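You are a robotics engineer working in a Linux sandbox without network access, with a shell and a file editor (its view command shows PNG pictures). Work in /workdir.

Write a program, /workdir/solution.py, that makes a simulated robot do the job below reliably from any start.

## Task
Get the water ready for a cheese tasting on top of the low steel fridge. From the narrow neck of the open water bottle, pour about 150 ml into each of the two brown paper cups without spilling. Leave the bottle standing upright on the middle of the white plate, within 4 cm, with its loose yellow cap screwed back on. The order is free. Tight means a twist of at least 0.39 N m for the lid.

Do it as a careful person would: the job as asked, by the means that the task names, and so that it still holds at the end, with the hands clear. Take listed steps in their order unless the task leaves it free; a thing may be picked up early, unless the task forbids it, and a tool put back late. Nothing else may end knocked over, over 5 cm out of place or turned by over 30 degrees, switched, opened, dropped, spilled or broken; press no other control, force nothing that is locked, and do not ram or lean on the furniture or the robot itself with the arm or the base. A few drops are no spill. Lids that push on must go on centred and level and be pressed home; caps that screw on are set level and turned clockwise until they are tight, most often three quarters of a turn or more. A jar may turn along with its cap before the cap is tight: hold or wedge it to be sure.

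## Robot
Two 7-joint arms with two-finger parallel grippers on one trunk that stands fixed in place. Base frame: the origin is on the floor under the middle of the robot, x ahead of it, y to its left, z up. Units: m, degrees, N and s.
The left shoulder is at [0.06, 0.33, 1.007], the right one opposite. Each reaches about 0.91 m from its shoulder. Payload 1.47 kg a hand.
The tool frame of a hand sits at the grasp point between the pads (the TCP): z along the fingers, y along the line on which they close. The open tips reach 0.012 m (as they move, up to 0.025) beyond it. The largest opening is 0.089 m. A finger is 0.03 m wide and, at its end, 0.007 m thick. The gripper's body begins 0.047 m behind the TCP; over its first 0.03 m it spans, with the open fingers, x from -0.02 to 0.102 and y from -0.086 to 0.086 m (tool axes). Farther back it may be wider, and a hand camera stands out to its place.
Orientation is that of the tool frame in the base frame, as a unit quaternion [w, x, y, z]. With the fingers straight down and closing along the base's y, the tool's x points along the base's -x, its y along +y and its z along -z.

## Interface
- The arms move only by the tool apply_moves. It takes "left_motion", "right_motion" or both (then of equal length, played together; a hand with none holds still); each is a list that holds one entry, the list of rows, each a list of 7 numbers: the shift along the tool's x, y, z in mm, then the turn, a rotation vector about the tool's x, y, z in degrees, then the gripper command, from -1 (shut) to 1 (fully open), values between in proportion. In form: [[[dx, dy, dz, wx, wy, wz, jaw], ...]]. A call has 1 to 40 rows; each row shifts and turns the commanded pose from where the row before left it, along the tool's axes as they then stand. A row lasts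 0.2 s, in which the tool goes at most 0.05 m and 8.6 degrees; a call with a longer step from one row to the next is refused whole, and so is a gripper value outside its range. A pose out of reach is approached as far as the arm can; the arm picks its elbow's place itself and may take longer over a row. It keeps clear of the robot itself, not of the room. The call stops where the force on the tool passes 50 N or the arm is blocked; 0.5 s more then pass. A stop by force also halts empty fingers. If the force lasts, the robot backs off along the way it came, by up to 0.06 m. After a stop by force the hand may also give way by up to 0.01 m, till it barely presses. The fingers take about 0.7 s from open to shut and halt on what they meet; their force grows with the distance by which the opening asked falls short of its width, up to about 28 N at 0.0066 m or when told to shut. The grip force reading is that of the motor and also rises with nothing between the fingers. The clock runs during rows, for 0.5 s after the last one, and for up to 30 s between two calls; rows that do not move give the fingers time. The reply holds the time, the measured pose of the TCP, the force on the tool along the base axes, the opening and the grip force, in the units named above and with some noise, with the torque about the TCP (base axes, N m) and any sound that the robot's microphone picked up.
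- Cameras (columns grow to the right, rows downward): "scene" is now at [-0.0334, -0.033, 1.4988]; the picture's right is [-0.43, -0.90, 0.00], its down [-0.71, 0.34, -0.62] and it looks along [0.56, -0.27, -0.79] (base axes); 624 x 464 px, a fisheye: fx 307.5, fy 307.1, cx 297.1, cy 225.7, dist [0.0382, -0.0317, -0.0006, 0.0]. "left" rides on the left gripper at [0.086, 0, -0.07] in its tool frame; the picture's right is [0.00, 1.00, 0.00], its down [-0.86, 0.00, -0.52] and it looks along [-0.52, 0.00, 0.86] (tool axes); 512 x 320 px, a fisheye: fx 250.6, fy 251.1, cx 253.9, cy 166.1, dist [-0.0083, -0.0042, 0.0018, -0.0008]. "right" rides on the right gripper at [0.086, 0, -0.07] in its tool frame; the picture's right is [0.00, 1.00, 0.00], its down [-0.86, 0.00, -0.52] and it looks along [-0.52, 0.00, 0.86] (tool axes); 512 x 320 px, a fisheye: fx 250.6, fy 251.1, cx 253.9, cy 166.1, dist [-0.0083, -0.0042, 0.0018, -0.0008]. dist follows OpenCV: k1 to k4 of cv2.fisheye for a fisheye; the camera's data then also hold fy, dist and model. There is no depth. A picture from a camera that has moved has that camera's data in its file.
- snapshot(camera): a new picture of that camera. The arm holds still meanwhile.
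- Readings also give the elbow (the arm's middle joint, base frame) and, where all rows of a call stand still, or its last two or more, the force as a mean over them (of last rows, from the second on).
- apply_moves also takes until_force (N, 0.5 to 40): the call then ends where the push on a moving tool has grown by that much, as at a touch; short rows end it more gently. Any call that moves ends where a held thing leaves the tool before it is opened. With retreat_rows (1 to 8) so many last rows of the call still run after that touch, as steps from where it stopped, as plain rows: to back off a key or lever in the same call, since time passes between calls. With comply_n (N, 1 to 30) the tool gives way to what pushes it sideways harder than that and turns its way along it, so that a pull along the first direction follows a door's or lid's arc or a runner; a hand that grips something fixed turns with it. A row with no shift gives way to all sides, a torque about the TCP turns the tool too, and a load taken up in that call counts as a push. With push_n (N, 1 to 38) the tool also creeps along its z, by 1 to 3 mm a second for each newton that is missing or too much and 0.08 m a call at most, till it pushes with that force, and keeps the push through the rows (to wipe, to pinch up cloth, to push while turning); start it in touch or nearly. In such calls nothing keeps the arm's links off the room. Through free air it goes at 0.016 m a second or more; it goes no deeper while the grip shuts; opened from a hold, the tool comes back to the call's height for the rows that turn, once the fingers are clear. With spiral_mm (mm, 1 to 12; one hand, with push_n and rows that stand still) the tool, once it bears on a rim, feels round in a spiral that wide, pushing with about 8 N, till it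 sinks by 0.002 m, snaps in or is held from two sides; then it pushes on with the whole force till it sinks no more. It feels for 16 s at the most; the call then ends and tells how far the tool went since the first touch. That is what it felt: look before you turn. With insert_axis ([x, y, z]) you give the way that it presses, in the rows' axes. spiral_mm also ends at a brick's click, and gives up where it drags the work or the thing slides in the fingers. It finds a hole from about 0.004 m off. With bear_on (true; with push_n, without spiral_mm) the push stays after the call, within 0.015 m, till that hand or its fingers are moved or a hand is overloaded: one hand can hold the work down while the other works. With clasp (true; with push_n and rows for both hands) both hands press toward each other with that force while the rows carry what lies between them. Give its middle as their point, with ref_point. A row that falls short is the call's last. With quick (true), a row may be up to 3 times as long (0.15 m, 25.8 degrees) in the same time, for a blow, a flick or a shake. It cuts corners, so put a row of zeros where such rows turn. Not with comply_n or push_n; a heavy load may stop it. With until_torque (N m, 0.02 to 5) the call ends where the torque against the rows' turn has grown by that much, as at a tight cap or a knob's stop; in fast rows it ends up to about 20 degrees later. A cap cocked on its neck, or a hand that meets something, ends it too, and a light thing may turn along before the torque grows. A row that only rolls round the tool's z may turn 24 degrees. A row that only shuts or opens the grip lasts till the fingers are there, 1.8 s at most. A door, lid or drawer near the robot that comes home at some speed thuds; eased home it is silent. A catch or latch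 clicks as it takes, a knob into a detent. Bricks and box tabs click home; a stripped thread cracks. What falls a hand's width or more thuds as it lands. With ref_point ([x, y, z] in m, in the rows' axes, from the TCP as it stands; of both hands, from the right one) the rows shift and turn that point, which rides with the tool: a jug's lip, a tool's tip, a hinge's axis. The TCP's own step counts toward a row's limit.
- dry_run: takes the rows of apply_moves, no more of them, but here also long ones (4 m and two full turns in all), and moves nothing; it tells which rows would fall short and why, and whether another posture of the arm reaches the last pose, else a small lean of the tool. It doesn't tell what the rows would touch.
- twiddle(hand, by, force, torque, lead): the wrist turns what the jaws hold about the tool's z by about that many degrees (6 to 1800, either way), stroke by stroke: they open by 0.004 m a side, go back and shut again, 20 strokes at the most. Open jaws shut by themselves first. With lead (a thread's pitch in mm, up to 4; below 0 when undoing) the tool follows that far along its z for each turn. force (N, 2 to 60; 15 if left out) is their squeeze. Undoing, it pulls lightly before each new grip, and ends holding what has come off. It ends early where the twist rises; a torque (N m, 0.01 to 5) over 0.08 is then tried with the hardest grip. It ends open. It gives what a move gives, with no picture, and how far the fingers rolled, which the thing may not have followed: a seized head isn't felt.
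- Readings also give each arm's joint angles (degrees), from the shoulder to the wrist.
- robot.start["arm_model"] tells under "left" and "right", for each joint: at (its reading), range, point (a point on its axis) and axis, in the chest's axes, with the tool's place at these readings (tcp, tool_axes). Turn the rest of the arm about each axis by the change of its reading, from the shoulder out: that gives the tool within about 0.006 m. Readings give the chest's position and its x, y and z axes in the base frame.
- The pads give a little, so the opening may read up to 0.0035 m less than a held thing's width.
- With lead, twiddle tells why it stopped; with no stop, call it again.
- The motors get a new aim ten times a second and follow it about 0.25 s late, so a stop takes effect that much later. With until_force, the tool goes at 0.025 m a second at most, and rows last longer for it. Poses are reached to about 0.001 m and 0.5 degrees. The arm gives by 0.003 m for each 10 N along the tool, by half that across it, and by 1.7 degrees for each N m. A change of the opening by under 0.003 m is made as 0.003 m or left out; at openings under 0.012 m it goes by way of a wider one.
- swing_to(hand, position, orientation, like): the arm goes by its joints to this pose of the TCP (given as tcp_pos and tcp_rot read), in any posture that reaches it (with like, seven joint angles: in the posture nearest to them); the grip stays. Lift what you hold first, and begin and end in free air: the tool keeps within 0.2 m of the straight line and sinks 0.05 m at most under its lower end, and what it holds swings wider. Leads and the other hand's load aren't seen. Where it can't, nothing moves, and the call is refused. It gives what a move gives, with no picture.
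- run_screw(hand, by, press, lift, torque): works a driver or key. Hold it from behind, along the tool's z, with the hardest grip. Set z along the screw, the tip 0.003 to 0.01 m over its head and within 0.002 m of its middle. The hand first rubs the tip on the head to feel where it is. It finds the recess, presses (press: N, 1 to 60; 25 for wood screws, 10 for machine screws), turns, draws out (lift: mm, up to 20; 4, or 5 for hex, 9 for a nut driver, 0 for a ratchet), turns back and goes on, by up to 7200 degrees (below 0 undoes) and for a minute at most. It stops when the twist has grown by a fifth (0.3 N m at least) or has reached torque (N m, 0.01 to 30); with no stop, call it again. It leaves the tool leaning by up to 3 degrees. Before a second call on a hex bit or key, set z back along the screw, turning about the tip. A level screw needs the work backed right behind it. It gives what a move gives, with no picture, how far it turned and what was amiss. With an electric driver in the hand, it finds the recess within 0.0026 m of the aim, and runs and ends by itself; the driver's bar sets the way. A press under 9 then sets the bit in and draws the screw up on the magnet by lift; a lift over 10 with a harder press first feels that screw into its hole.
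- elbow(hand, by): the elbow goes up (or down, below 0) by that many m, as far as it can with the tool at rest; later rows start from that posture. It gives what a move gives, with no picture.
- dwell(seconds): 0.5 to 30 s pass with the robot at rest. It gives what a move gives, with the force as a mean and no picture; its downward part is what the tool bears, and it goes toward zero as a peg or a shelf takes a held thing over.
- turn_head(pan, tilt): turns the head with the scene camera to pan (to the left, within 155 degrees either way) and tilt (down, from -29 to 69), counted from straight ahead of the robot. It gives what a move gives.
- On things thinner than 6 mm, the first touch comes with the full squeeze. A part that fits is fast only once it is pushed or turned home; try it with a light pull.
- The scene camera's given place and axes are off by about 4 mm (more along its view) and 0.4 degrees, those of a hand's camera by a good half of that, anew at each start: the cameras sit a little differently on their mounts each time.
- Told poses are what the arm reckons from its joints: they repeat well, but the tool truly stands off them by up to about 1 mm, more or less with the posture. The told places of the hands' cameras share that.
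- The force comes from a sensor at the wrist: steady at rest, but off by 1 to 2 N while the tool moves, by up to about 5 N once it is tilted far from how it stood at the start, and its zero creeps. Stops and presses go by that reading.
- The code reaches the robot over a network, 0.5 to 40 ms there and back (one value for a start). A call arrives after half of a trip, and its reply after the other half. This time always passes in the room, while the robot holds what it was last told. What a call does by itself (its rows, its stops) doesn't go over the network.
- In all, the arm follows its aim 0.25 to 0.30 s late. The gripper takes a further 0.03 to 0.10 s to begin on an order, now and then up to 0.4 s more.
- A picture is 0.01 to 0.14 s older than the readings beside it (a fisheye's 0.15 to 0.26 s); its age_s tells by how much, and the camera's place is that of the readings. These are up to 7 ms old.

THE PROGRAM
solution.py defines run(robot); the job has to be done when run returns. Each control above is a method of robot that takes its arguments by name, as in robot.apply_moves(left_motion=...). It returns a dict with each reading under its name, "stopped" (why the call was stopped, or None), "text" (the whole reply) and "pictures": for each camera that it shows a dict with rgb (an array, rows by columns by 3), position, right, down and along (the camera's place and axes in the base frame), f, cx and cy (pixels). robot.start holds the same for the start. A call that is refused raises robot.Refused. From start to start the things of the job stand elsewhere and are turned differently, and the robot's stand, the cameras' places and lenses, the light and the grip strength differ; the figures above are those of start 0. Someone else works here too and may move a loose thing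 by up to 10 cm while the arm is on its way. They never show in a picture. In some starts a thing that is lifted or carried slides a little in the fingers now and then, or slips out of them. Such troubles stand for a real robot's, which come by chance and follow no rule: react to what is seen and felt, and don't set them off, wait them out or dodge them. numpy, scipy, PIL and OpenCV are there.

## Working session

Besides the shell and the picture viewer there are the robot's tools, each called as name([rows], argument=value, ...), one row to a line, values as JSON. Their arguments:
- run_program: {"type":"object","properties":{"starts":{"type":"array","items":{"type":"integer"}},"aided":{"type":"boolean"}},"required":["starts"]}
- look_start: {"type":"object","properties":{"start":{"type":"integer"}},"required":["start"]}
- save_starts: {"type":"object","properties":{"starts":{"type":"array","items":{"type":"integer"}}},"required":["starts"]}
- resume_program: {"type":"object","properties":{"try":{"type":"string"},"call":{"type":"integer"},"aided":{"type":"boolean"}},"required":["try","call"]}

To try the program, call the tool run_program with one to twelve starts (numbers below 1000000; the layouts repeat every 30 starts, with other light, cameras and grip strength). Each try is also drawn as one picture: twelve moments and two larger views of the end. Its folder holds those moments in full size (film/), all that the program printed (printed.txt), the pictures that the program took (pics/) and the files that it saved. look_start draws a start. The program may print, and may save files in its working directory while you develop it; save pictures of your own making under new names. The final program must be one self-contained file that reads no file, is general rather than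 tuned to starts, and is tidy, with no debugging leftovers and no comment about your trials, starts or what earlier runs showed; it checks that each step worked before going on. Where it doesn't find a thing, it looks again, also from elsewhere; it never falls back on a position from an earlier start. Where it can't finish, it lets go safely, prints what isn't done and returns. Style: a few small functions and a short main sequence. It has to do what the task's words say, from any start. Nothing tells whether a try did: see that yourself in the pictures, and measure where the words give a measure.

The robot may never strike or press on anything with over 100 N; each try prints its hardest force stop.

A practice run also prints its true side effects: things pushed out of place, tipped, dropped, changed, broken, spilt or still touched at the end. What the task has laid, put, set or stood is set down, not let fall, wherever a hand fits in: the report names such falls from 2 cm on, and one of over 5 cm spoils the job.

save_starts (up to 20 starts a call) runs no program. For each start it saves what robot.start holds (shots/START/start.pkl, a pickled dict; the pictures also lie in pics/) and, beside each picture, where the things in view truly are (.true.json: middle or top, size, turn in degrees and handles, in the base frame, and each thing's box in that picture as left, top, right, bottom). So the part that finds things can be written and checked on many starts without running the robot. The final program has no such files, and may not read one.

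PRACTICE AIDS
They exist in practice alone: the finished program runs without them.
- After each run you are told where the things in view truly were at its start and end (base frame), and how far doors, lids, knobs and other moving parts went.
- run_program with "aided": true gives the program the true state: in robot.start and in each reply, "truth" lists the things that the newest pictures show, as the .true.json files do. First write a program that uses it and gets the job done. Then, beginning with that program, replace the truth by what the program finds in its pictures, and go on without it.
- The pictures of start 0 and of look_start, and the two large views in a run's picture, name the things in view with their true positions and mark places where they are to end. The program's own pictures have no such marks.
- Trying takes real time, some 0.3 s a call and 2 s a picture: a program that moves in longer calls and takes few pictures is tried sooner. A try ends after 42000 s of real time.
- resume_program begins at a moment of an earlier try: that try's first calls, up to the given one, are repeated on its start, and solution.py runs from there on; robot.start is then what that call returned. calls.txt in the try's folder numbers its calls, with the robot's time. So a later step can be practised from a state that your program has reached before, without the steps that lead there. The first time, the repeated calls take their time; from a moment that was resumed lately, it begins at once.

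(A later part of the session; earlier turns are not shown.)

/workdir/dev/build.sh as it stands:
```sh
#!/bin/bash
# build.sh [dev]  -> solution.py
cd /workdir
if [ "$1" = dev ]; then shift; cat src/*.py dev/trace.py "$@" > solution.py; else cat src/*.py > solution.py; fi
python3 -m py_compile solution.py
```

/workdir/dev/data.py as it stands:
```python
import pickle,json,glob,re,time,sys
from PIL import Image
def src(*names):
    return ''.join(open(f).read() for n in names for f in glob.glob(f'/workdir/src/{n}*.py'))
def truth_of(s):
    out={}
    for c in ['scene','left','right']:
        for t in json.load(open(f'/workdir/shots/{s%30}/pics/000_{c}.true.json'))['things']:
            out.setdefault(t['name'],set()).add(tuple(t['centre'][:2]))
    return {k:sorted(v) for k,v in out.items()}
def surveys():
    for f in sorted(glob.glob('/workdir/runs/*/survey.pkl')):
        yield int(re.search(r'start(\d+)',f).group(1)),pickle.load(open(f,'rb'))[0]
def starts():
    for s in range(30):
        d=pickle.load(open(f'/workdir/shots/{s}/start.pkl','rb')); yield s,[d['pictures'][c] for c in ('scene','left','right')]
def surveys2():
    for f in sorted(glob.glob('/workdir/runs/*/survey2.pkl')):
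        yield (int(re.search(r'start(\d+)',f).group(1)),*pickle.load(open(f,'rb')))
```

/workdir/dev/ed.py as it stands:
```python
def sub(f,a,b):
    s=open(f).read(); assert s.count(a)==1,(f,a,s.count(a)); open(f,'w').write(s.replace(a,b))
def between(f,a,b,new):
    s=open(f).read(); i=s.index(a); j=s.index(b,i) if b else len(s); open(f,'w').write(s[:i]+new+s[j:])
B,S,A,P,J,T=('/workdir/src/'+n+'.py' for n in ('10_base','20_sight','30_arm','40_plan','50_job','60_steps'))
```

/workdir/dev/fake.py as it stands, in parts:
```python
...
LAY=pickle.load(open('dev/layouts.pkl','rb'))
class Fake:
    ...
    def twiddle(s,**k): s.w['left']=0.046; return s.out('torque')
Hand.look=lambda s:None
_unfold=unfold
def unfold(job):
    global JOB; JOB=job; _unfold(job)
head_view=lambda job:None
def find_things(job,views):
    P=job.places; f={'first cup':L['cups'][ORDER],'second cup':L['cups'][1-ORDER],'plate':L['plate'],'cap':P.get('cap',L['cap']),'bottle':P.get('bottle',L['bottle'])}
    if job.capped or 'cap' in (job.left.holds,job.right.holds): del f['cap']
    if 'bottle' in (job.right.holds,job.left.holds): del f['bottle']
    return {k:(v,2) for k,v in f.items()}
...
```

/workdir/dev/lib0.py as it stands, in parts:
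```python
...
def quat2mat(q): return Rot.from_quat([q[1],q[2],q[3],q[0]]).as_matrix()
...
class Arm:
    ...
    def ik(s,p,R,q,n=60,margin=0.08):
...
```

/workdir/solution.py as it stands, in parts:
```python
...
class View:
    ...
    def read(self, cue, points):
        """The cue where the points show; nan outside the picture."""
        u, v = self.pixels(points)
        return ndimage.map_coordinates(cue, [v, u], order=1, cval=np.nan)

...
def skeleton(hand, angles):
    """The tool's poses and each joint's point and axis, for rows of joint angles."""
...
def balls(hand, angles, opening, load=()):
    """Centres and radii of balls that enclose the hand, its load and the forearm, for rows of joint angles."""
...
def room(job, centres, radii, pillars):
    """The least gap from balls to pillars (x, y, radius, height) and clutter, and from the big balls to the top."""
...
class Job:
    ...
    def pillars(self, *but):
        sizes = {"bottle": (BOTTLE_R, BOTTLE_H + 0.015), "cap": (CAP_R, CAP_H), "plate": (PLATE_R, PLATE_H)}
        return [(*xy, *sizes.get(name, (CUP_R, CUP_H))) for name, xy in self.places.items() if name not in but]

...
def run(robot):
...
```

View /workdir/view/a.png

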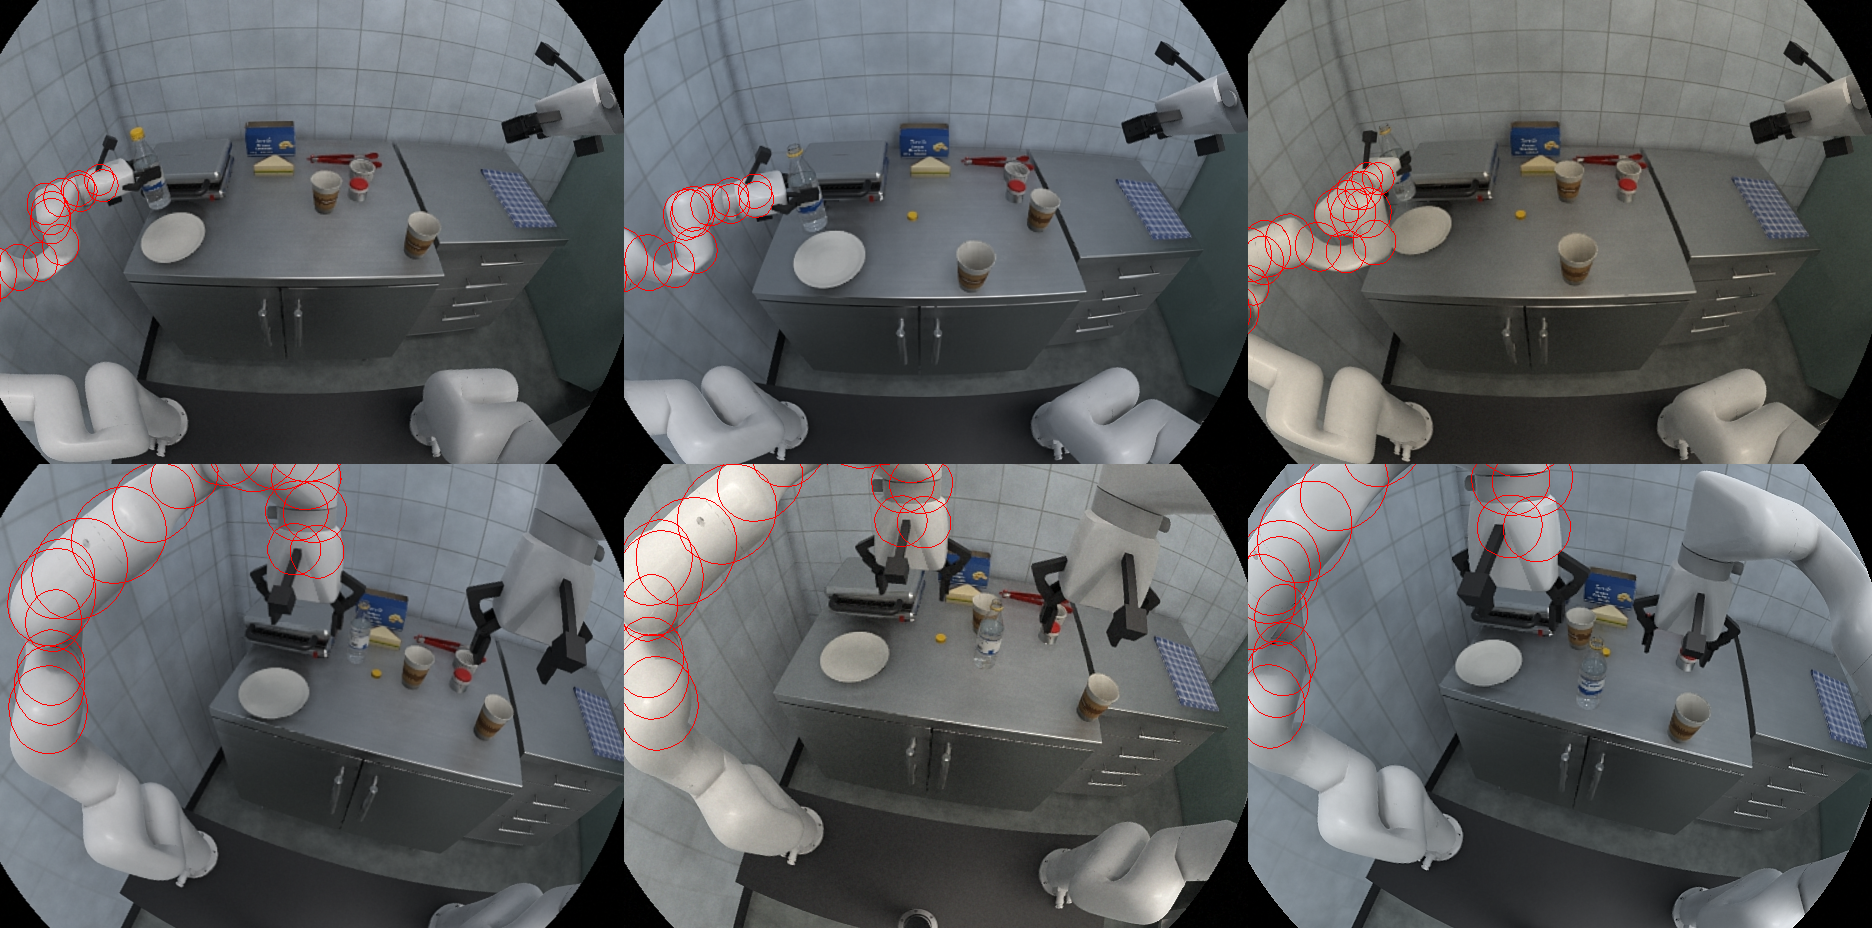

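```bash
cd /workdir && (OMP_NUM_THREADS=1 ML=400 timeout 560 python3 dev/fake.py 0 $(seq 0 14) > /tmp/f1.txt 2>&1 & OMP_NUM_THREADS=1 ML=400 timeout 560 python3 dev/fake.py 0 $(seq 15 29) > /tmp/f2.txt 2>&1; wait); cat /tmp/f1.txt /tmp/f2.txt | sed 's/ [lr]sw[0-9]*:[0-9-]*:z[0-9]*//g; s/: 150 ml in the first cup, 150 ml in the second cup//' | cut -c1-260; grep -oh "[lr]sw[0-9]*:[0-9-]*:z[0-9]*" /tmp/f1.txt /tmp/f2.txt | cut -d: -f2 | sort -n | head -3
```

```text
0 reach17:15/31 pour[ 45 -85   0]:26/30 pour[ 49 -85   0]:57/30 standplate:57/32 cap42:27/43 reach0:44/32 seat:29/44 Done 196s 10.5
1 reach10:46/29 pour[-13 -85   0]:87/13 pour[ 51 -85   0]:35/14 standplate:48/36 cap75:7/57! cap75:115/51 cap75:7/57! cap75:7/57! cap75:116/51 cap75:7/56! cap75:7/56! cap75:116/51 cap75:7/56! cap75:7/56! cap75:116/51 cap75:7/56! cap75:7/56! cap75:116/51 cap75:
2 Lreach10:58/31 Lstand[0.61 0.19]:64/35 reach17:37/25 pour[ 32 -70   0]:50/33 pour[ 55 -85   0]:28/18 stand[0.57 0.25]:46/30 cap42:36/36 reach0:33/27 seat:15/43 Lreach10:41/30 Lstandplate:105/28 Done 253s 11.2
3 reach17:20/29 pour[ 24 -85   0]:32/17 ^pour[ 14 -70   0]:10/18! standplate:43/27 cap52:32/43 reach0:44/30 seat:19/46 Done 196s 10.4
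4 reach17:15/33 ^pour[ 91 -85   0]:41/32 ^pour[ 19 -55   0]:37/28 standplate:22/42 cap42:30/33 reach0:44/31 seat:29/53 Done 202s 11.0
5 reach17:37/31 pour[ 72 -85   0]:100/30 pour[ 60 -70   0]:33/30 cap52:27/45 ^standplate:32/32 reach0:44/30 seat:30/62 Done 197s 10.8
6 Lreach10:40/24 Lstandplate:94/20 reach17:43/31 pour[ 80 -85   0]:96/30 pour[ 87 -70   0]:31/30 standplate:27/43 cap52:35/53 reach0:38/27 seat:18/46 Done 217s 10.7
7 reach17:34/30 pour[ 48 -85   0]:52/32 pour[ 67 -85   0]:57/31 standplate:52/18 cap52:29/32 reach0:44/18 seat:19/48 Done 194s 10.9
8 Lreach17:33/36 Lstandplate:90/30 reach17:58/32 pour[ 71 -85   0]:96/29 pour[ 46 -85   0]:26/30 standplate:57/41 cap52:53/32 reach0:34/31 seat:19/49 Done 219s 11.4
9 reach10:100/32 pour[ 76 -85   0]:91/32 pour[ 62 -70   0]:32/32 standplate:58/34 cap52:60/44 reach0:44/32 seat:19/49 Done 198s 10.8
10 reach17:36/26 pour[ 17 -85   0]:62/18 pour[ 17 -85   0]:23/14 standplate:57/33 cap52:31/34 reach0:44/31 seat:30/60 Done 192s 9.5
11 Lreach10:30/40 Lstandplate:53/28 reach10:48/30 pour[ 75 -85   0]:69/31 pour[ 63 -85   0]:29/26 standplate:56/34 cap52:29/54 reach0:44/30 seat:19/44 Done 227s 8.6
12 Lreach10:54/30 Lstandplate:64/33 reach10:34/23 pour[  9 -85   0]:30/14 pour[ 27 -85   0]:26/13 ^standplate:67/23 cap52:61/35 reach0:32/28 seat:18/45 Done 224s 9.0
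13 reach17:22/26 pour[-33  85   0]:21/30 pour[ 49 -85   0]:36/24 standplate:57/22 cap52:32/50 reach0:34/29 seat:29/51 Done 192s 10.5
14 reach10:48/25 pour[-21 -85   0]:58/24 pour[41 70  0]:14/26 ^standplate:57/20 cap52:34/48 reach0:44/30 seat:30/59 Done 200s 10.7
15 reach10:36/40 pour[57 85  0]:31/29 pour[ 57 -85   0]:31/38 ^standplate:53/17 cap52:30/43 reach0:44/33 seat:31/61 Done 201s 12.4
16 reach17:20/27 pour[  7 -70   0]:33/16 pour[ 23 -70   0]:38/16 standplate:57/29 cap52:30/53 reach0:44/30 seat:20/52 Done 189s 11.5
17 Lreach10:17/30 Lstandplate:55/30 reach17:58/24 pour[ 74 -85   0]:56/14 pour[ 45 -85   0]:26/14 standplate:57/27 cap52:78/33 reach0:44/22 seat:19/55 Done 227s 11.4
18 Lreach10:37/23 Lstandplate:66/29 reach17:33/28 pour[ 44 -85   0]:54/20 pour[ 18 -70   0]:45/22 standplate:17/33 cap52:18/51 reach0:44/32 seat:19/47 Done 227s 10.8
19 reach10:37/28 pour[26 85  0]:71/21 pour[ 47 -70   0]:26/25 ^standplate:41/19 cap52:64/39 reach0:44/30 seat:31/61 Done 202s 11.6
20 reach10:42/19 pour[ 15 -70   0]:64/21 pour[ 33 -70   0]:51/20 cap52:32/39 ^standplate:27/27 reach0:30/24 seat:27/60 Done 193s 10.6
21 reach17:30/23 pour[ 50 -85   0]:31/26 pour[ 45 -85   0]:31/26 standplate:57/29 cap52:30/46 reach0:44/30 seat:30/62 Done 198s 11.7
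22 Lreach10:56/30 Lstandplate:63/22 reach10:44/31 pour[ 92 -85   0]:92/32 pour[ 36 -85   0]:27/13 standplate:58/13 cap52:33/48 reach0:41/30 seat:28/49 Done 225s 11.6
23 reach17:34/29 pour[ 85 -85   0]:95/32 pour[ 67 -85   0]:28/32 standplate:57/20 cap42:29/46 reach0:44/26 seat:30/60 Done 197s 11.7
24 reach17:31/32 pour[ -1 -70   0]:26/33 pour[ 45 -85   0]:38/26 standplate:51/22 cap52:31/37 reach0:44/31 seat:30/53 Done 194s 10.9
25 reach10:32/27 pour[ 83 -85   0]:89/30 pour[76 40  0]:26/28 standplate:26/28 cap42:14/29 reach0:44/36 seat:31/44 Done 196s 11.2
26 reach10:32/26 pour[ 85 -85   0]:93/21 pour[11 40  0]:25/24 standplate:26/23 cap52:62/33 reach0:44/36 seat:29/57 Done 195s 9.5
27 reach10:79/31 pour[ 54 -85   0]:89/36 ^pour[-19  85  40]:14/19 standplate:26/31 cap52:30/31 reach0:44/31 seat:20/50 Done 199s 11.2
28 reach17:17/30 pour[ 62 -85   0]:66/32 pour[ 34 -85   0]:50/20 standplate:57/23 cap52:37/37 reach0:41/30 seat:32/56 Done 194s 9.6
29 reach17:24/28 pour[ 12 -85   0]:36/19 pour[ 40 -85   0]:22/19 standplate:51/35 cap52:40/39 reach0:44/32 seat:19/49 Done 197s 12.0
-1
64
64
```

```bash
cd /workdir && (OMP_NUM_THREADS=1 ML=360 FLIP=1 timeout 570 python3 dev/fake.py 0 $(seq 0 14) > /tmp/f1.txt 2>&1 & OMP_NUM_THREADS=1 ML=360 FLIP=1 timeout 570 python3 dev/fake.py 0 $(seq 15 29) > /tmp/f2.txt 2>&1; wait); cat /tmp/f1.txt /tmp/f2.txt | grep -c "Done"; cat /tmp/f1.txt /tmp/f2.txt | grep -E '!|FAIL|afresh|Not done|dry' | sed 's/ [lr]sw[0-9]*:[0-9-]*:z[0-9]*//g; s/: 150 ml in the first cup, 150 ml in the second cup//' | cut -c1-330
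```

```text
30
1 reach10:46/29 pour[-13 -85   0]:87/13 pour[ 51 -85   0]:37/14 standplate:48/36 cap75:7/57! cap52:40/30 cap75:7/57! cap75:7/57! cap75:115/51 cap75:7/57! cap75:7/57! cap52:40/30 cap75:7/57! cap75:7/57! cap75:115/51 cap75:7/57! cap75:7/57! cap52:40/30 cap75:7/56! cap75:7/56! cap75:114/51 cap75:7/56! cap75:7/56! cap52:40/30 cap75:
5 reach17:37/31 pour[ 72 -85   0]:102/30 pour[ 60 -70   0]:33/30 cap52:27/45 ^standplate:32/32 cap52:42/34 cap42:7/56! cap42:7/56! reach0:33/29 seat:30/71 Done 255s 9.3
20 reach10:42/19 pour[ 15 -70   0]:64/20 pour[ 33 -70   0]:52/21 cap52:32/39 ^standplate:27/27 cap52:63/33 cap42:8/18! cap42:8/18! reach0:39/26 seat:16/45 Done 251s 8.9
```

```bash
cd /workdir && sed -n 70,100p dev/fake.py && python3 - <<'E'
import sys; sys.path.insert(0,'dev')
from ed import *
f='/workdir/dev/fake.py'
sub(f,"'cap':P.get('cap',L['cap'])","'cap':LASTCAP.get(id(job),L['cap'])")
sub(f,"Hand.look=lambda s:None\n","""Hand.look=lambda s:None
LASTCAP={}; KEEP=[]; _survey=survey
def survey(job):
    KEEP.append(job)
    if 'cap' in job.places: LASTCAP[id(job)]=job.places['cap']
    return _survey(job)
""")
E
(OMP_NUM_THREADS=1 ML=415 timeout 570 python3 dev/fake.py 1 $(seq 0 14) > /tmp/f1.txt 2>&1 & OMP_NUM_THREADS=1 ML=415 timeout 570 python3 dev/fake.py 1 $(seq 15 29) > /tmp/f2.txt 2>&1; wait); cat /tmp/f1.txt /tmp/f2.txt | grep -c "Done:"; cat /tmp/f1.txt /tmp/f2.txt | grep -E '!|FAIL|afresh|Not done|dry|sw[0-9]*:(-|[0-9]:|[12][0-9]:)' | sed 's/: 150 ml in the first cup, 150 ml in the second cup//' | cut -c1-400
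```

```text
    return way,label
if __name__=='__main__':
  ORDER=int(sys.argv[1])
  for n in list(map(int,sys.argv[2:])) or range(30):
    L=LAY[n]; F=Fake(n); OUT=[]; TT=[0]; print_=print; print=lambda *a:OUT.append(' '.join(a))
    try: run(F)
    except SystemExit: pass
    print=print_; print(n,' '.join(OUT),f'{F.t:.0f}s {max(TT):.1f}',flush=True)
30
1 reach10:46/29 pour[-13 -85   0]:87/13 pour[ 51 -85   0]:34/14 standplate:48/36 rsw105:82:z319 cap75:7/57! cap75:115/51 cap52:110/32 cap52:110/32 reach0:27/31 seat:19/39 rsw121:84:z319 Done 233s 9.5
26 reach10:32/26 pour[ 85 -85   0]:95/21 pour[11 40  0]:23/24 standplate:26/23 rsw104:-1:z267 cap52:62/33 reach0:44/36 seat:29/57 lsw146:81:z324 Done 195s 9.7
```

```bash
cd /workdir && diff solution.py dev/final_026.py && echo "solution.py is the tested build"; cat > /tmp/sw26.py <<'E'
import sys; sys.argv=['x','1']
__name__='m'
exec(open('dev/fake.py').read())
ORDER=1; n=26; L=LAY[n]; F=Fake(n); TT=[0]
_sw2=Fake.swing_to
def sw(s,hand,position,orientation,like):
    q,ok=s.A[hand].ik(np.array(position),quat2mat(orientation),np.radians(like)); H=getattr(JOB,hand); Q=np.degrees(np.linspace(s.q[hand],q,11))
    c,r=balls(H,Q,H.opening); print(hand,Q[0],Q[-1],JOB.places)
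    for k in range(len(Q)):
        g=[room(JOB,c[k:k+1,i:i+1],r[i:i+1],JOB.pillars())[0] for i in range(len(r))]; i=np.argmin(g)
        print(k,i,len(r),round(g[i],3),c[k,i],skeleton(H,Q[k:k+1])[1][0,3])
    return _sw2(s,hand,position,orientation,like)
Fake.swing_to=sw
run(F); print(OUT)
E
OMP_NUM_THREADS=1 ML=415 python3 /tmp/sw26.py; ls -d runs/*start{26,56,86,116,146} 2>/dev/null
```

```text
solution.py is the tested build
right [120.442  43.985 -76.944  99.85   74.875  -7.043 -29.301] [ 16.253 -52.437 -11.612 107.043   1.116  80.838 -14.358] {'first cup': array([ 0.432, -0.3  ]), 'second cup': array([ 0.582, -0.364]), 'plate': array([0.54 , 0.228]), 'cap': array([0.66, 0.02]), 'bottle': array([0.54 , 0.228])}
0 25 32 -0.002 [ 0.055 -0.019  1.237] [-0.003 -0.121  1.21 ]
1 11 32 0.044 [0.538 0.204 1.157] [ 0.045 -0.144  1.239]
2 11 32 0.05 [0.575 0.159 1.145] [ 0.083 -0.181  1.264]
3 11 32 0.098 [0.593 0.111 1.155] [ 0.106 -0.227  1.283]
4 11 32 0.156 [0.595 0.057 1.184] [ 0.112 -0.278  1.296]
5 11 32 0.224 [ 0.581 -0.003  1.225] [ 0.1   -0.329  1.302]
6 26 32 0.264 [ 0.064 -0.354  1.304] [ 0.071 -0.372  1.301]
7 26 32 0.284 [ 0.023 -0.386  1.298] [ 0.029 -0.404  1.294]
8 26 32 0.294 [-0.028 -0.401  1.283] [-0.023 -0.42   1.278]
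9 26 32 0.292 [-0.082 -0.399  1.26 ] [-0.078 -0.418  1.256]
10 26 32 0.278 [-0.133 -0.377  1.23 ] [-0.13  -0.396  1.226]
left [-30.624  21.987  69.888  63.862 -21.575 107.041 116.536] [-10.091 -49.137  -5.733 106.265  19.928  84.456 -30.304] {'first cup': array([ 0.432, -0.3  ]), 'second cup': array([ 0.582, -0.364]), 'plate': array([0.54 , 0.228]), 'bottle': array([0.54 , 0.228])}
0 0 32 0.082 [0.562 0.176 1.192] [0.194 0.352 1.272]
1 11 32 0.084 [0.499 0.184 1.193] [0.169 0.336 1.284]
2 0 32 0.089 [0.535 0.17  1.199] [0.141 0.323 1.293]
3 0 32 0.099 [0.52  0.176 1.209] [0.112 0.311 1.3  ]
4 0 32 0.114 [0.502 0.187 1.225] [0.08  0.302 1.303]
5 0 32 0.135 [0.481 0.202 1.244] [0.046 0.295 1.302]
6 0 32 0.162 [0.457 0.22  1.268] [0.011 0.291 1.298]
7 26 32 0.163 [-0.024  0.27   1.287] [-0.024  0.289  1.29 ]
8 26 32 0.163 [-0.057  0.271  1.275] [-0.059  0.291  1.277]
9 26 32 0.17 [-0.089  0.276  1.259] [-0.093  0.295  1.26 ]
10 26 32 0.184 [-0.121  0.283  1.24 ] [-0.125  0.302  1.238]
Done: 150 ml in the first cup, 150 ml in the second cup
['reach10:32/26', 'pour[ 85 -85   0]:95/21', 'pour[11 40  0]:23/24', 'standplate:26/23', 'rsw104:-1:z267', 'cap52:62/33', 'reach0:44/36', 'seat:29/57', 'lsw146:81:z324']
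runs/021_start146
runs/022_start26
runs/023_start26
```

```bash
cd /workdir && dev/build.sh && python3 /tmp/unused.py; cp solution.py dev/final_029.py; diff dev/final_026.py solution.py
```

```text
unused def run
131 1111 (21, 'seat_cap')
38,39c38,39
< # Balls that fill a finger (outward from its pad, z, radius), the hand (x, y, z, radius)
< # and the forearm (along the wrist's hinge, toward the elbow, radius).
---
> # Balls that fill a finger (outward from its pad, z, radius), the hand (x, y, z, radius), the forearm (along the wrist's
> # hinge, toward the elbow, radius) and the elbow's bracket (along its hinge, share of the way to the forearm, radius).
43,44c43,45
< FOREARM_BALLS = ((0.01, 0, 0.045), (-0.06, 0, 0.043), (-0.06, 0.06, 0.04), (-0.03, 0.11, 0.045), (0, 0.16, 0.048),
<                  (0, 0.22, 0.05), (0, 0.33, 0.065))
---
> FOREARM_BALLS = ((-0.01, 0, 0.045), (0.06, 0, 0.043), (0.06, 0.06, 0.04), (0.03, 0.11, 0.045), (0, 0.16, 0.048),
>                  (0, 0.21, 0.05), (0, 0.25, 0.048))
> ELBOW_BALLS = ((-0.02, 0, 0.048), (0.03, 0, 0.048), (0.075, 0, 0.05), (0.09, 0.5, 0.04), (0.075, 1, 0.048))
452,454c453,456
<     forearm, wrist = np.array(FOREARM_BALLS), points[:, 5:6]
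<     centres = np.hstack([tool.position[:, None] + parts[:, :3] @ tool.axes.swapaxes(1, 2),
<                          wrist + forearm[:, :2] @ np.stack([spins[:, 5], hand.outward * spins[:, 4]], 1),
---
>     forearm, bracket, wrist, elbow = np.array(FOREARM_BALLS), np.array(ELBOW_BALLS), points[:, 5:6], points[:, 3:4]
>     along = wrist + forearm[:, :2] @ (hand.outward * spins[:, [5, 4]])
>     centres = np.hstack([tool.position[:, None] + parts[:, :3] @ tool.axes.swapaxes(1, 2), along,
>                          elbow + bracket[:, :2] @ np.hstack([hand.outward * spins[:, 3:4], along[:, -1:] - elbow]),
456c458
<     return centres, np.array([*parts[:, 3], *forearm[:, 2], 0.045])
---
>     return centres, np.array([*parts[:, 3], *forearm[:, 2], *bracket[:, 2], 0.045])
```

run_program(starts=[151,162,163,164,165,166,167,168,169,170,171,172], aided=false)

```text
start 151: the program ran to its end; ended at 326 s after 167 calls; force stops 0; side effects: none; picture: runs/029_start151/film.png
truly, at the start (base frame, m): water bottle middle [0.522, 0.086, 0.976], turned -18.0 degrees; paper cup middle [0.663, 0.03, 0.926], turned -153.0 degrees; paper cup middle [0.459, -0.28, 0.926], turned -147.0 degrees; tasting plate middle [0.463, 0.288, 0.88], turned 163.0 degrees
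truly, at the end (base frame, m): water bottle middle [0.476, 0.298, 0.983], turned -1.0 degrees; paper cup middle [0.663, 0.03, 0.926], turned -153.0 degrees; paper cup middle [0.459, -0.28, 0.926], turned -147.0 degrees; tasting plate middle [0.463, 0.288, 0.88], turned 163.0 degrees; lid middle [0.476, 0.298, 1.086], turned 66.0 degrees
truly, parts that move: sandwich press switch turns from -7 (shut) to 7 (open) degrees: -7 at the start, -7 to -7 on the way, -7 at the end; sandwich press lid turns from 0 (shut) to 100 (open) degrees: -0 at the start, -0 to -0 on the way, -0 at the end; dial turns from 0 (shut) to 355 (open) degrees: 0 at the start, 0 to 0 on the way, 0 at the end; top supply cabinet drawer slides from 0 (shut) to 445 (open) mm: 0 at the start, 0 to 0 on the way, 0 at the end; right stock fridge door turns from 0 (shut) to 105 (open) degrees: 0 at the start, 0 to 0 on the way, 0 at the end
Done: 150 ml in the first cup, 143 ml in the second cup

start 162: the program ran to its end; ended at 325 s after 158 calls; force stops 0; side effects: none; picture: runs/029_start162/film.png
truly, at the start (base frame, m): water bottle middle [0.432, -0.007, 0.976], turned -57.0 degrees; paper cup middle [0.624, -0.363, 0.926], turned 158.0 degrees; paper cup middle [0.417, -0.13, 0.926], turned -104.0 degrees; tasting plate middle [0.485, 0.242, 0.88], turned 126.0 degrees; lid middle [0.66, 0.02, 0.876], turned -90.0 degrees
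truly, at the end (base frame, m): water bottle middle [0.483, 0.238, 0.983], turned -67.0 degrees; paper cup middle [0.624, -0.363, 0.926], turned 158.0 degrees; paper cup middle [0.417, -0.13, 0.926], turned -104.0 degrees; tasting plate middle [0.485, 0.242, 0.88], turned 126.0 degrees; lid middle [0.483, 0.238, 1.086], turned -12.0 degrees
truly, parts that move: sandwich press switch turns from -7 (shut) to 7 (open) degrees: -7 at the start, -7 to -7 on the way, -7 at the end; sandwich press lid turns from 0 (shut) to 100 (open) degrees: -0 at the start, -0 to -0 on the way, -0 at the end; dial turns from 0 (shut) to 355 (open) degrees: 0 at the start, 0 to 0 on the way, 0 at the end
Done: 156 ml in the first cup, 150 ml in the second cup

start 163: the program ran to its end; ended at 278 s after 131 calls; force stops 0; side effects: none; picture: runs/029_start163/film.png
truly, at the start (base frame, m): water bottle middle [0.695, 0.029, 0.976], turned 160.0 degrees; paper cup middle [0.732, -0.25, 0.926], turned 8.0 degrees; paper cup middle [0.709, -0.111, 0.926], turned -165.0 degrees; tasting plate middle [0.596, 0.265, 0.88], turned -110.0 degrees
truly, at the end (base frame, m): water bottle middle [0.592, 0.266, 0.983], turned -150.0 degrees; paper cup middle [0.732, -0.25, 0.926], turned 8.0 degrees; paper cup middle [0.709, -0.111, 0.926], turned -165.0 degrees; tasting plate middle [0.596, 0.265, 0.88], turned -110.0 degrees; lid middle [0.592, 0.266, 1.086], turned -1.0 degrees
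truly, parts that move: dial turns from 0 (shut) to 355 (open) degrees: 0 at the start, 0 to 0 on the way, 0 at the end; sandwich press switch turns from -7 (shut) to 7 (open) degrees: -7 at the start, -7 to -7 on the way, -7 at the end; sandwich press lid turns from 0 (shut) to 100 (open) degrees: -0 at the start, -0 to -0 on the way, -0 at the end; top supply cabinet drawer slides from 0 (shut) to 445 (open) mm: 0 at the start, 0 to 0 on the way, 0 at the end
Done: 147 ml in the first cup, 145 ml in the second cup

start 164: the program ran to its end; ended at 295 s after 136 calls; force stops 0; side effects: none; picture: runs/029_start164/film.png
truly, at the start (base frame, m): water bottle middle [0.564, 0.118, 0.976], turned 122.0 degrees; paper cup middle [0.643, -0.275, 0.926], turned 171.0 degrees; paper cup middle [0.531, -0.26, 0.926], turned -2.0 degrees; tasting plate middle [0.511, 0.3, 0.88], turned 100.0 degrees
truly, at the end (base frame, m): water bottle middle [0.515, 0.304, 0.983], turned 126.0 degrees; paper cup middle [0.643, -0.275, 0.926], turned 171.0 degrees; paper cup middle [0.531, -0.26, 0.926], turned -2.0 degrees; tasting plate middle [0.511, 0.3, 0.88], turned 100.0 degrees; lid middle [0.515, 0.304, 1.086], turned -38.0 degrees
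truly, parts that move: dial turns from 0 (shut) to 355 (open) degrees: 0 at the start, 0 to 0 on the way, 0 at the end; sandwich press lid turns from 0 (shut) to 100 (open) degrees: -0 at the start, -0 to -0 on the way, -0 at the end; sandwich press switch turns from -7 (shut) to 7 (open) degrees: -7 at the start, -7 to -7 on the way, -7 at the end; right stock fridge door turns from 0 (shut) to 105 (open) degrees: 0 at the start, 0 to 0 on the way, 0 at the end; top supply cabinet drawer slides from 0 (shut) to 445 (open) mm: 0 at the start, 0 to 0 on the way, 0 at the end; left stock fridge door turns from 0 (shut) to 105 (open) degrees: 0 at the start, 0 to 0 on the way, 0 at the end
Done: 160 ml in the first cup, 145 ml in the second cup

start 165: the program ran to its end; ended at 293 s after 132 calls; force stops 0; side effects: none; picture: runs/029_start165/film.png
truly, at the start (base frame, m): water bottle middle [0.667, -0.043, 0.976], turned -147.0 degrees; paper cup middle [0.811, -0.175, 0.926], turned -38.0 degrees; paper cup middle [0.487, -0.198, 0.926], turned 117.0 degrees; tasting plate middle [0.532, 0.341, 0.88], turned -172.0 degrees
truly, at the end (base frame, m): water bottle middle [0.535, 0.339, 0.983], turned -174.0 degrees; paper cup middle [0.811, -0.175, 0.926], turned -38.0 degrees; paper cup middle [0.487, -0.198, 0.926], turned 117.0 degrees; tasting plate middle [0.532, 0.341, 0.88], turned -172.0 degrees; lid middle [0.535, 0.339, 1.086], turned -42.0 degrees
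truly, parts that move: dial turns from 0 (shut) to 355 (open) degrees: 0 at the start, 0 to 0 on the way, 0 at the end; sandwich press lid turns from 0 (shut) to 100 (open) degrees: -0 at the start, -0 to -0 on the way, -0 at the end; sandwich press switch turns from -7 (shut) to 7 (open) degrees: -7 at the start, -7 to -7 on the way, -7 at the end
Done: 156 ml in the first cup, 150 ml in the second cup

start 166: the program ran to its end; ended at 286 s after 133 calls; force stops 0; side effects: none; picture: runs/029_start166/film.png
truly, at the start (base frame, m): water bottle middle [0.527, -0.084, 0.976], turned -146.0 degrees; paper cup middle [0.696, -0.126, 0.926], turned -101.0 degrees; paper cup middle [0.474, -0.247, 0.926], turned -142.0 degrees; tasting plate middle [0.563, 0.296, 0.88], turned -165.0 degrees
truly, at the end (base frame, m): water bottle middle [0.561, 0.303, 0.983], turned -120.0 degrees; paper cup middle [0.696, -0.126, 0.926], turned -101.0 degrees; paper cup middle [0.474, -0.247, 0.926], turned -142.0 degrees; tasting plate middle [0.563, 0.296, 0.88], turned -165.0 degrees; lid middle [0.561, 0.303, 1.086], turned -61.0 degrees
truly, parts that move: dial turns from 0 (shut) to 355 (open) degrees: 0 at the start, 0 to 0 on the way, 0 at the end; sandwich press switch turns from -7 (shut) to 7 (open) degrees: -7 at the start, -7 to -7 on the way, -7 at the end; right stock fridge door turns from 0 (shut) to 105 (open) degrees: 0 at the start, 0 to 0 on the way, 0 at the end; sandwich press lid turns from 0 (shut) to 100 (open) degrees: -0 at the start, -0 to -0 on the way, -0 at the end
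Done: 152 ml in the first cup, 156 ml in the second cup

start 167: the program ran to its end; ended at 340 s after 157 calls; force stops 0; side effects: none; picture: runs/029_start167/film.png
truly, at the start (base frame, m): water bottle middle [0.546, -0.045, 0.976], turned -88.0 degrees; paper cup middle [0.751, -0.078, 0.926], turned -96.0 degrees; paper cup middle [0.438, -0.077, 0.926], turned -33.0 degrees; tasting plate middle [0.59, 0.37, 0.88], turned 6.0 degrees
truly, at the end (base frame, m): water bottle middle [0.583, 0.372, 0.983], turned 10.0 degrees; paper cup middle [0.751, -0.078, 0.926], turned -96.0 degrees; paper cup middle [0.438, -0.077, 0.926], turned -33.0 degrees; tasting plate middle [0.59, 0.37, 0.88], turned 6.0 degrees; lid middle [0.583, 0.372, 1.086], turned 31.0 degrees
truly, parts that move: dial turns from 0 (shut) to 355 (open) degrees: 0 at the start, 0 to 0 on the way, 0 at the end; sandwich press lid turns from 0 (shut) to 100 (open) degrees: -0 at the start, -0 to -0 on the way, -0 at the end; sandwich press switch turns from -7 (shut) to 7 (open) degrees: -7 at the start, -7 to -7 on the way, -7 at the end
Done: 161 ml in the first cup, 142 ml in the second cup

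start 168: the program ran to its end; ended at 340 s after 158 calls; force stops 0; side effects: none; picture: runs/029_start168/film.png
truly, at the start (base frame, m): water bottle middle [0.622, -0.07, 0.976], turned 91.0 degrees; paper cup middle [0.741, -0.043, 0.926], turned -50.0 degrees; paper cup middle [0.537, -0.209, 0.926], turned -35.0 degrees; tasting plate middle [0.532, 0.369, 0.88], turned 53.0 degrees
truly, at the end (base frame, m): water bottle middle [0.526, 0.37, 0.983], turned 92.0 degrees; paper cup middle [0.741, -0.043, 0.926], turned -50.0 degrees; paper cup middle [0.537, -0.209, 0.926], turned -35.0 degrees; tasting plate middle [0.532, 0.369, 0.88], turned 53.0 degrees; lid middle [0.526, 0.37, 1.086], turned -4.0 degrees
truly, parts that move: dial turns from 0 (shut) to 355 (open) degrees: 0 at the start, 0 to 0 on the way, 0 at the end; sandwich press lid turns from 0 (shut) to 100 (open) degrees: -0 at the start, -0 to -0 on the way, -0 at the end; sandwich press switch turns from -7 (shut) to 7 (open) degrees: -7 at the start, -7 to -7 on the way, -7 at the end
Done: 145 ml in the first cup, 154 ml in the second cup

start 169: the program ran to its end; ended at 318 s after 170 calls; force stops 0; side effects: none; picture: runs/029_start169/film.png
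truly, at the start (base frame, m): water bottle middle [0.592, -0.065, 0.976], turned 105.0 degrees; paper cup middle [0.735, -0.054, 0.926], turned -59.0 degrees; paper cup middle [0.464, -0.361, 0.926], turned 177.0 degrees; tasting plate middle [0.533, 0.3, 0.88], turned -129.0 degrees
truly, at the end (base frame, m): water bottle middle [0.532, 0.3, 0.983], turned 172.0 degrees; paper cup middle [0.735, -0.054, 0.926], turned -59.0 degrees; paper cup middle [0.464, -0.361, 0.926], turned 177.0 degrees; tasting plate middle [0.533, 0.3, 0.88], turned -129.0 degrees; lid middle [0.532, 0.3, 1.086], turned 20.0 degrees
truly, parts that move: dial turns from 0 (shut) to 355 (open) degrees: 0 at the start, 0 to 0 on the way, 0 at the end; sandwich press switch turns from -7 (shut) to 7 (open) degrees: -7 at the start, -7 to -7 on the way, -7 at the end; sandwich press lid turns from 0 (shut) to 100 (open) degrees: -0 at the start, -0 to -0 on the way, -0 at the end; top supply cabinet drawer slides from 0 (shut) to 445 (open) mm: 0 at the start, 0 to 0 on the way, 0 at the end
Done: 152 ml in the first cup, 147 ml in the second cup

start 170: the program ran to its end; ended at 283 s after 134 calls; force stops 0; side effects: none; picture: runs/029_start170/film.png
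truly, at the start (base frame, m): water bottle middle [0.472, -0.06, 0.976], turned -97.0 degrees; paper cup middle [0.602, 0.026, 0.926], turned 163.0 degrees; paper cup middle [0.534, -0.206, 0.926], turned 49.0 degrees; tasting plate middle [0.58, 0.201, 0.88], turned 2.0 degrees
truly, at the end (base frame, m): water bottle middle [0.58, 0.203, 0.983], turned -75.0 degrees; paper cup middle [0.602, 0.026, 0.926], turned 163.0 degrees; paper cup middle [0.534, -0.206, 0.926], turned 49.0 degrees; tasting plate middle [0.58, 0.201, 0.88], turned 2.0 degrees; lid middle [0.58, 0.203, 1.086], turned 113.0 degrees
truly, parts that move: dial turns from 0 (shut) to 355 (open) degrees: 0 at the start, 0 to 0 on the way, 0 at the end; sandwich press switch turns from -7 (shut) to 7 (open) degrees: -7 at the start, -7 to -7 on the way, -7 at the end; right stock fridge door turns from 0 (shut) to 105 (open) degrees: 0 at the start, 0 to 0 on the way, 0 at the end; sandwich press lid turns from 0 (shut) to 100 (open) degrees: -0 at the start, -0 to -0 on the way, -0 at the end
Done: 152 ml in the first cup, 150 ml in the second cup

start 171: the program ran to its end; ended at 287 s after 133 calls; force stops 0; side effects: none; picture: runs/029_start171/film.png
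truly, at the start (base frame, m): water bottle middle [0.771, 0.097, 0.976], turned 137.0 degrees; paper cup middle [0.713, -0.092, 0.926], turned 138.0 degrees; paper cup middle [0.579, -0.325, 0.926], turned 118.0 degrees; tasting plate middle [0.525, 0.287, 0.88], turned 179.0 degrees
truly, at the end (base frame, m): water bottle middle [0.533, 0.284, 0.983], turned 176.0 degrees; paper cup middle [0.713, -0.092, 0.926], turned 138.0 degrees; paper cup middle [0.579, -0.325, 0.926], turned 118.0 degrees; tasting plate middle [0.525, 0.287, 0.88], turned 179.0 degrees; lid middle [0.533, 0.284, 1.086], turned -30.0 degrees
truly, parts that move: sandwich press lid turns from 0 (shut) to 100 (open) degrees: -0 at the start, -0 to -0 on the way, -0 at the end; dial turns from 0 (shut) to 355 (open) degrees: 0 at the start, 0 to 0 on the way, 0 at the end; sandwich press switch turns from -7 (shut) to 7 (open) degrees: -7 at the start, -7 to -7 on the way, -7 at the end; right stock fridge door turns from 0 (shut) to 105 (open) degrees: 0 at the start, 0 to 0 on the way, 0 at the end
Done: 161 ml in the first cup, 154 ml in the second cup

start 172: the program ran to its end; ended at 403 s after 203 calls; force stops 0; side effects: none; picture: runs/029_start172/film.png
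truly, at the start (base frame, m): water bottle middle [0.474, 0.054, 0.976], turned 29.0 degrees; paper cup middle [0.755, -0.132, 0.926], turned -103.0 degrees; paper cup middle [0.48, -0.064, 0.926], turned 164.0 degrees; tasting plate middle [0.461, 0.3, 0.88], turned -90.0 degrees; dial middle [0.651, -0.22, 0.918], turned to 0.0 degrees (shut 0.0, open 355.0); kitchen timer middle [0.651, -0.22, 0.887], turned -90.0 degrees; sandwich press switch middle [0.61, 0.25, 0.898], turned to -7.0 degrees (shut -7.0, open 7.0)
truly, at the end (base frame, m): water bottle middle [0.463, 0.305, 0.983], turned 42.0 degrees; paper cup middle [0.755, -0.132, 0.926], turned -103.0 degrees; paper cup middle [0.48, -0.064, 0.926], turned 164.0 degrees; tasting plate middle [0.461, 0.3, 0.88], turned -90.0 degrees; lid middle [0.463, 0.305, 1.086], turned -43.0 degrees
truly, parts that move: dial turns from 0 (shut) to 355 (open) degrees: 0 at the start, 0 to 0 on the way, 0 at the end; sandwich press switch turns from -7 (shut) to 7 (open) degrees: -7 at the start, -7 to -7 on the way, -7 at the end; sandwich press lid turns from 0 (shut) to 100 (open) degrees: -0 at the start, -0 to -0 on the way, -0 at the end; left stock fridge door turns from 0 (shut) to 105 (open) degrees: 0 at the start, 0 to 0 on the way, 0 at the end; right stock fridge door turns from 0 (shut) to 105 (open) degrees: 0 at the start, 0 to 0 on the way, 0 at the end
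Starting afresh: the left arm did not get to its place.
Done: 158 ml in the first cup, 145 ml in the second cup
```

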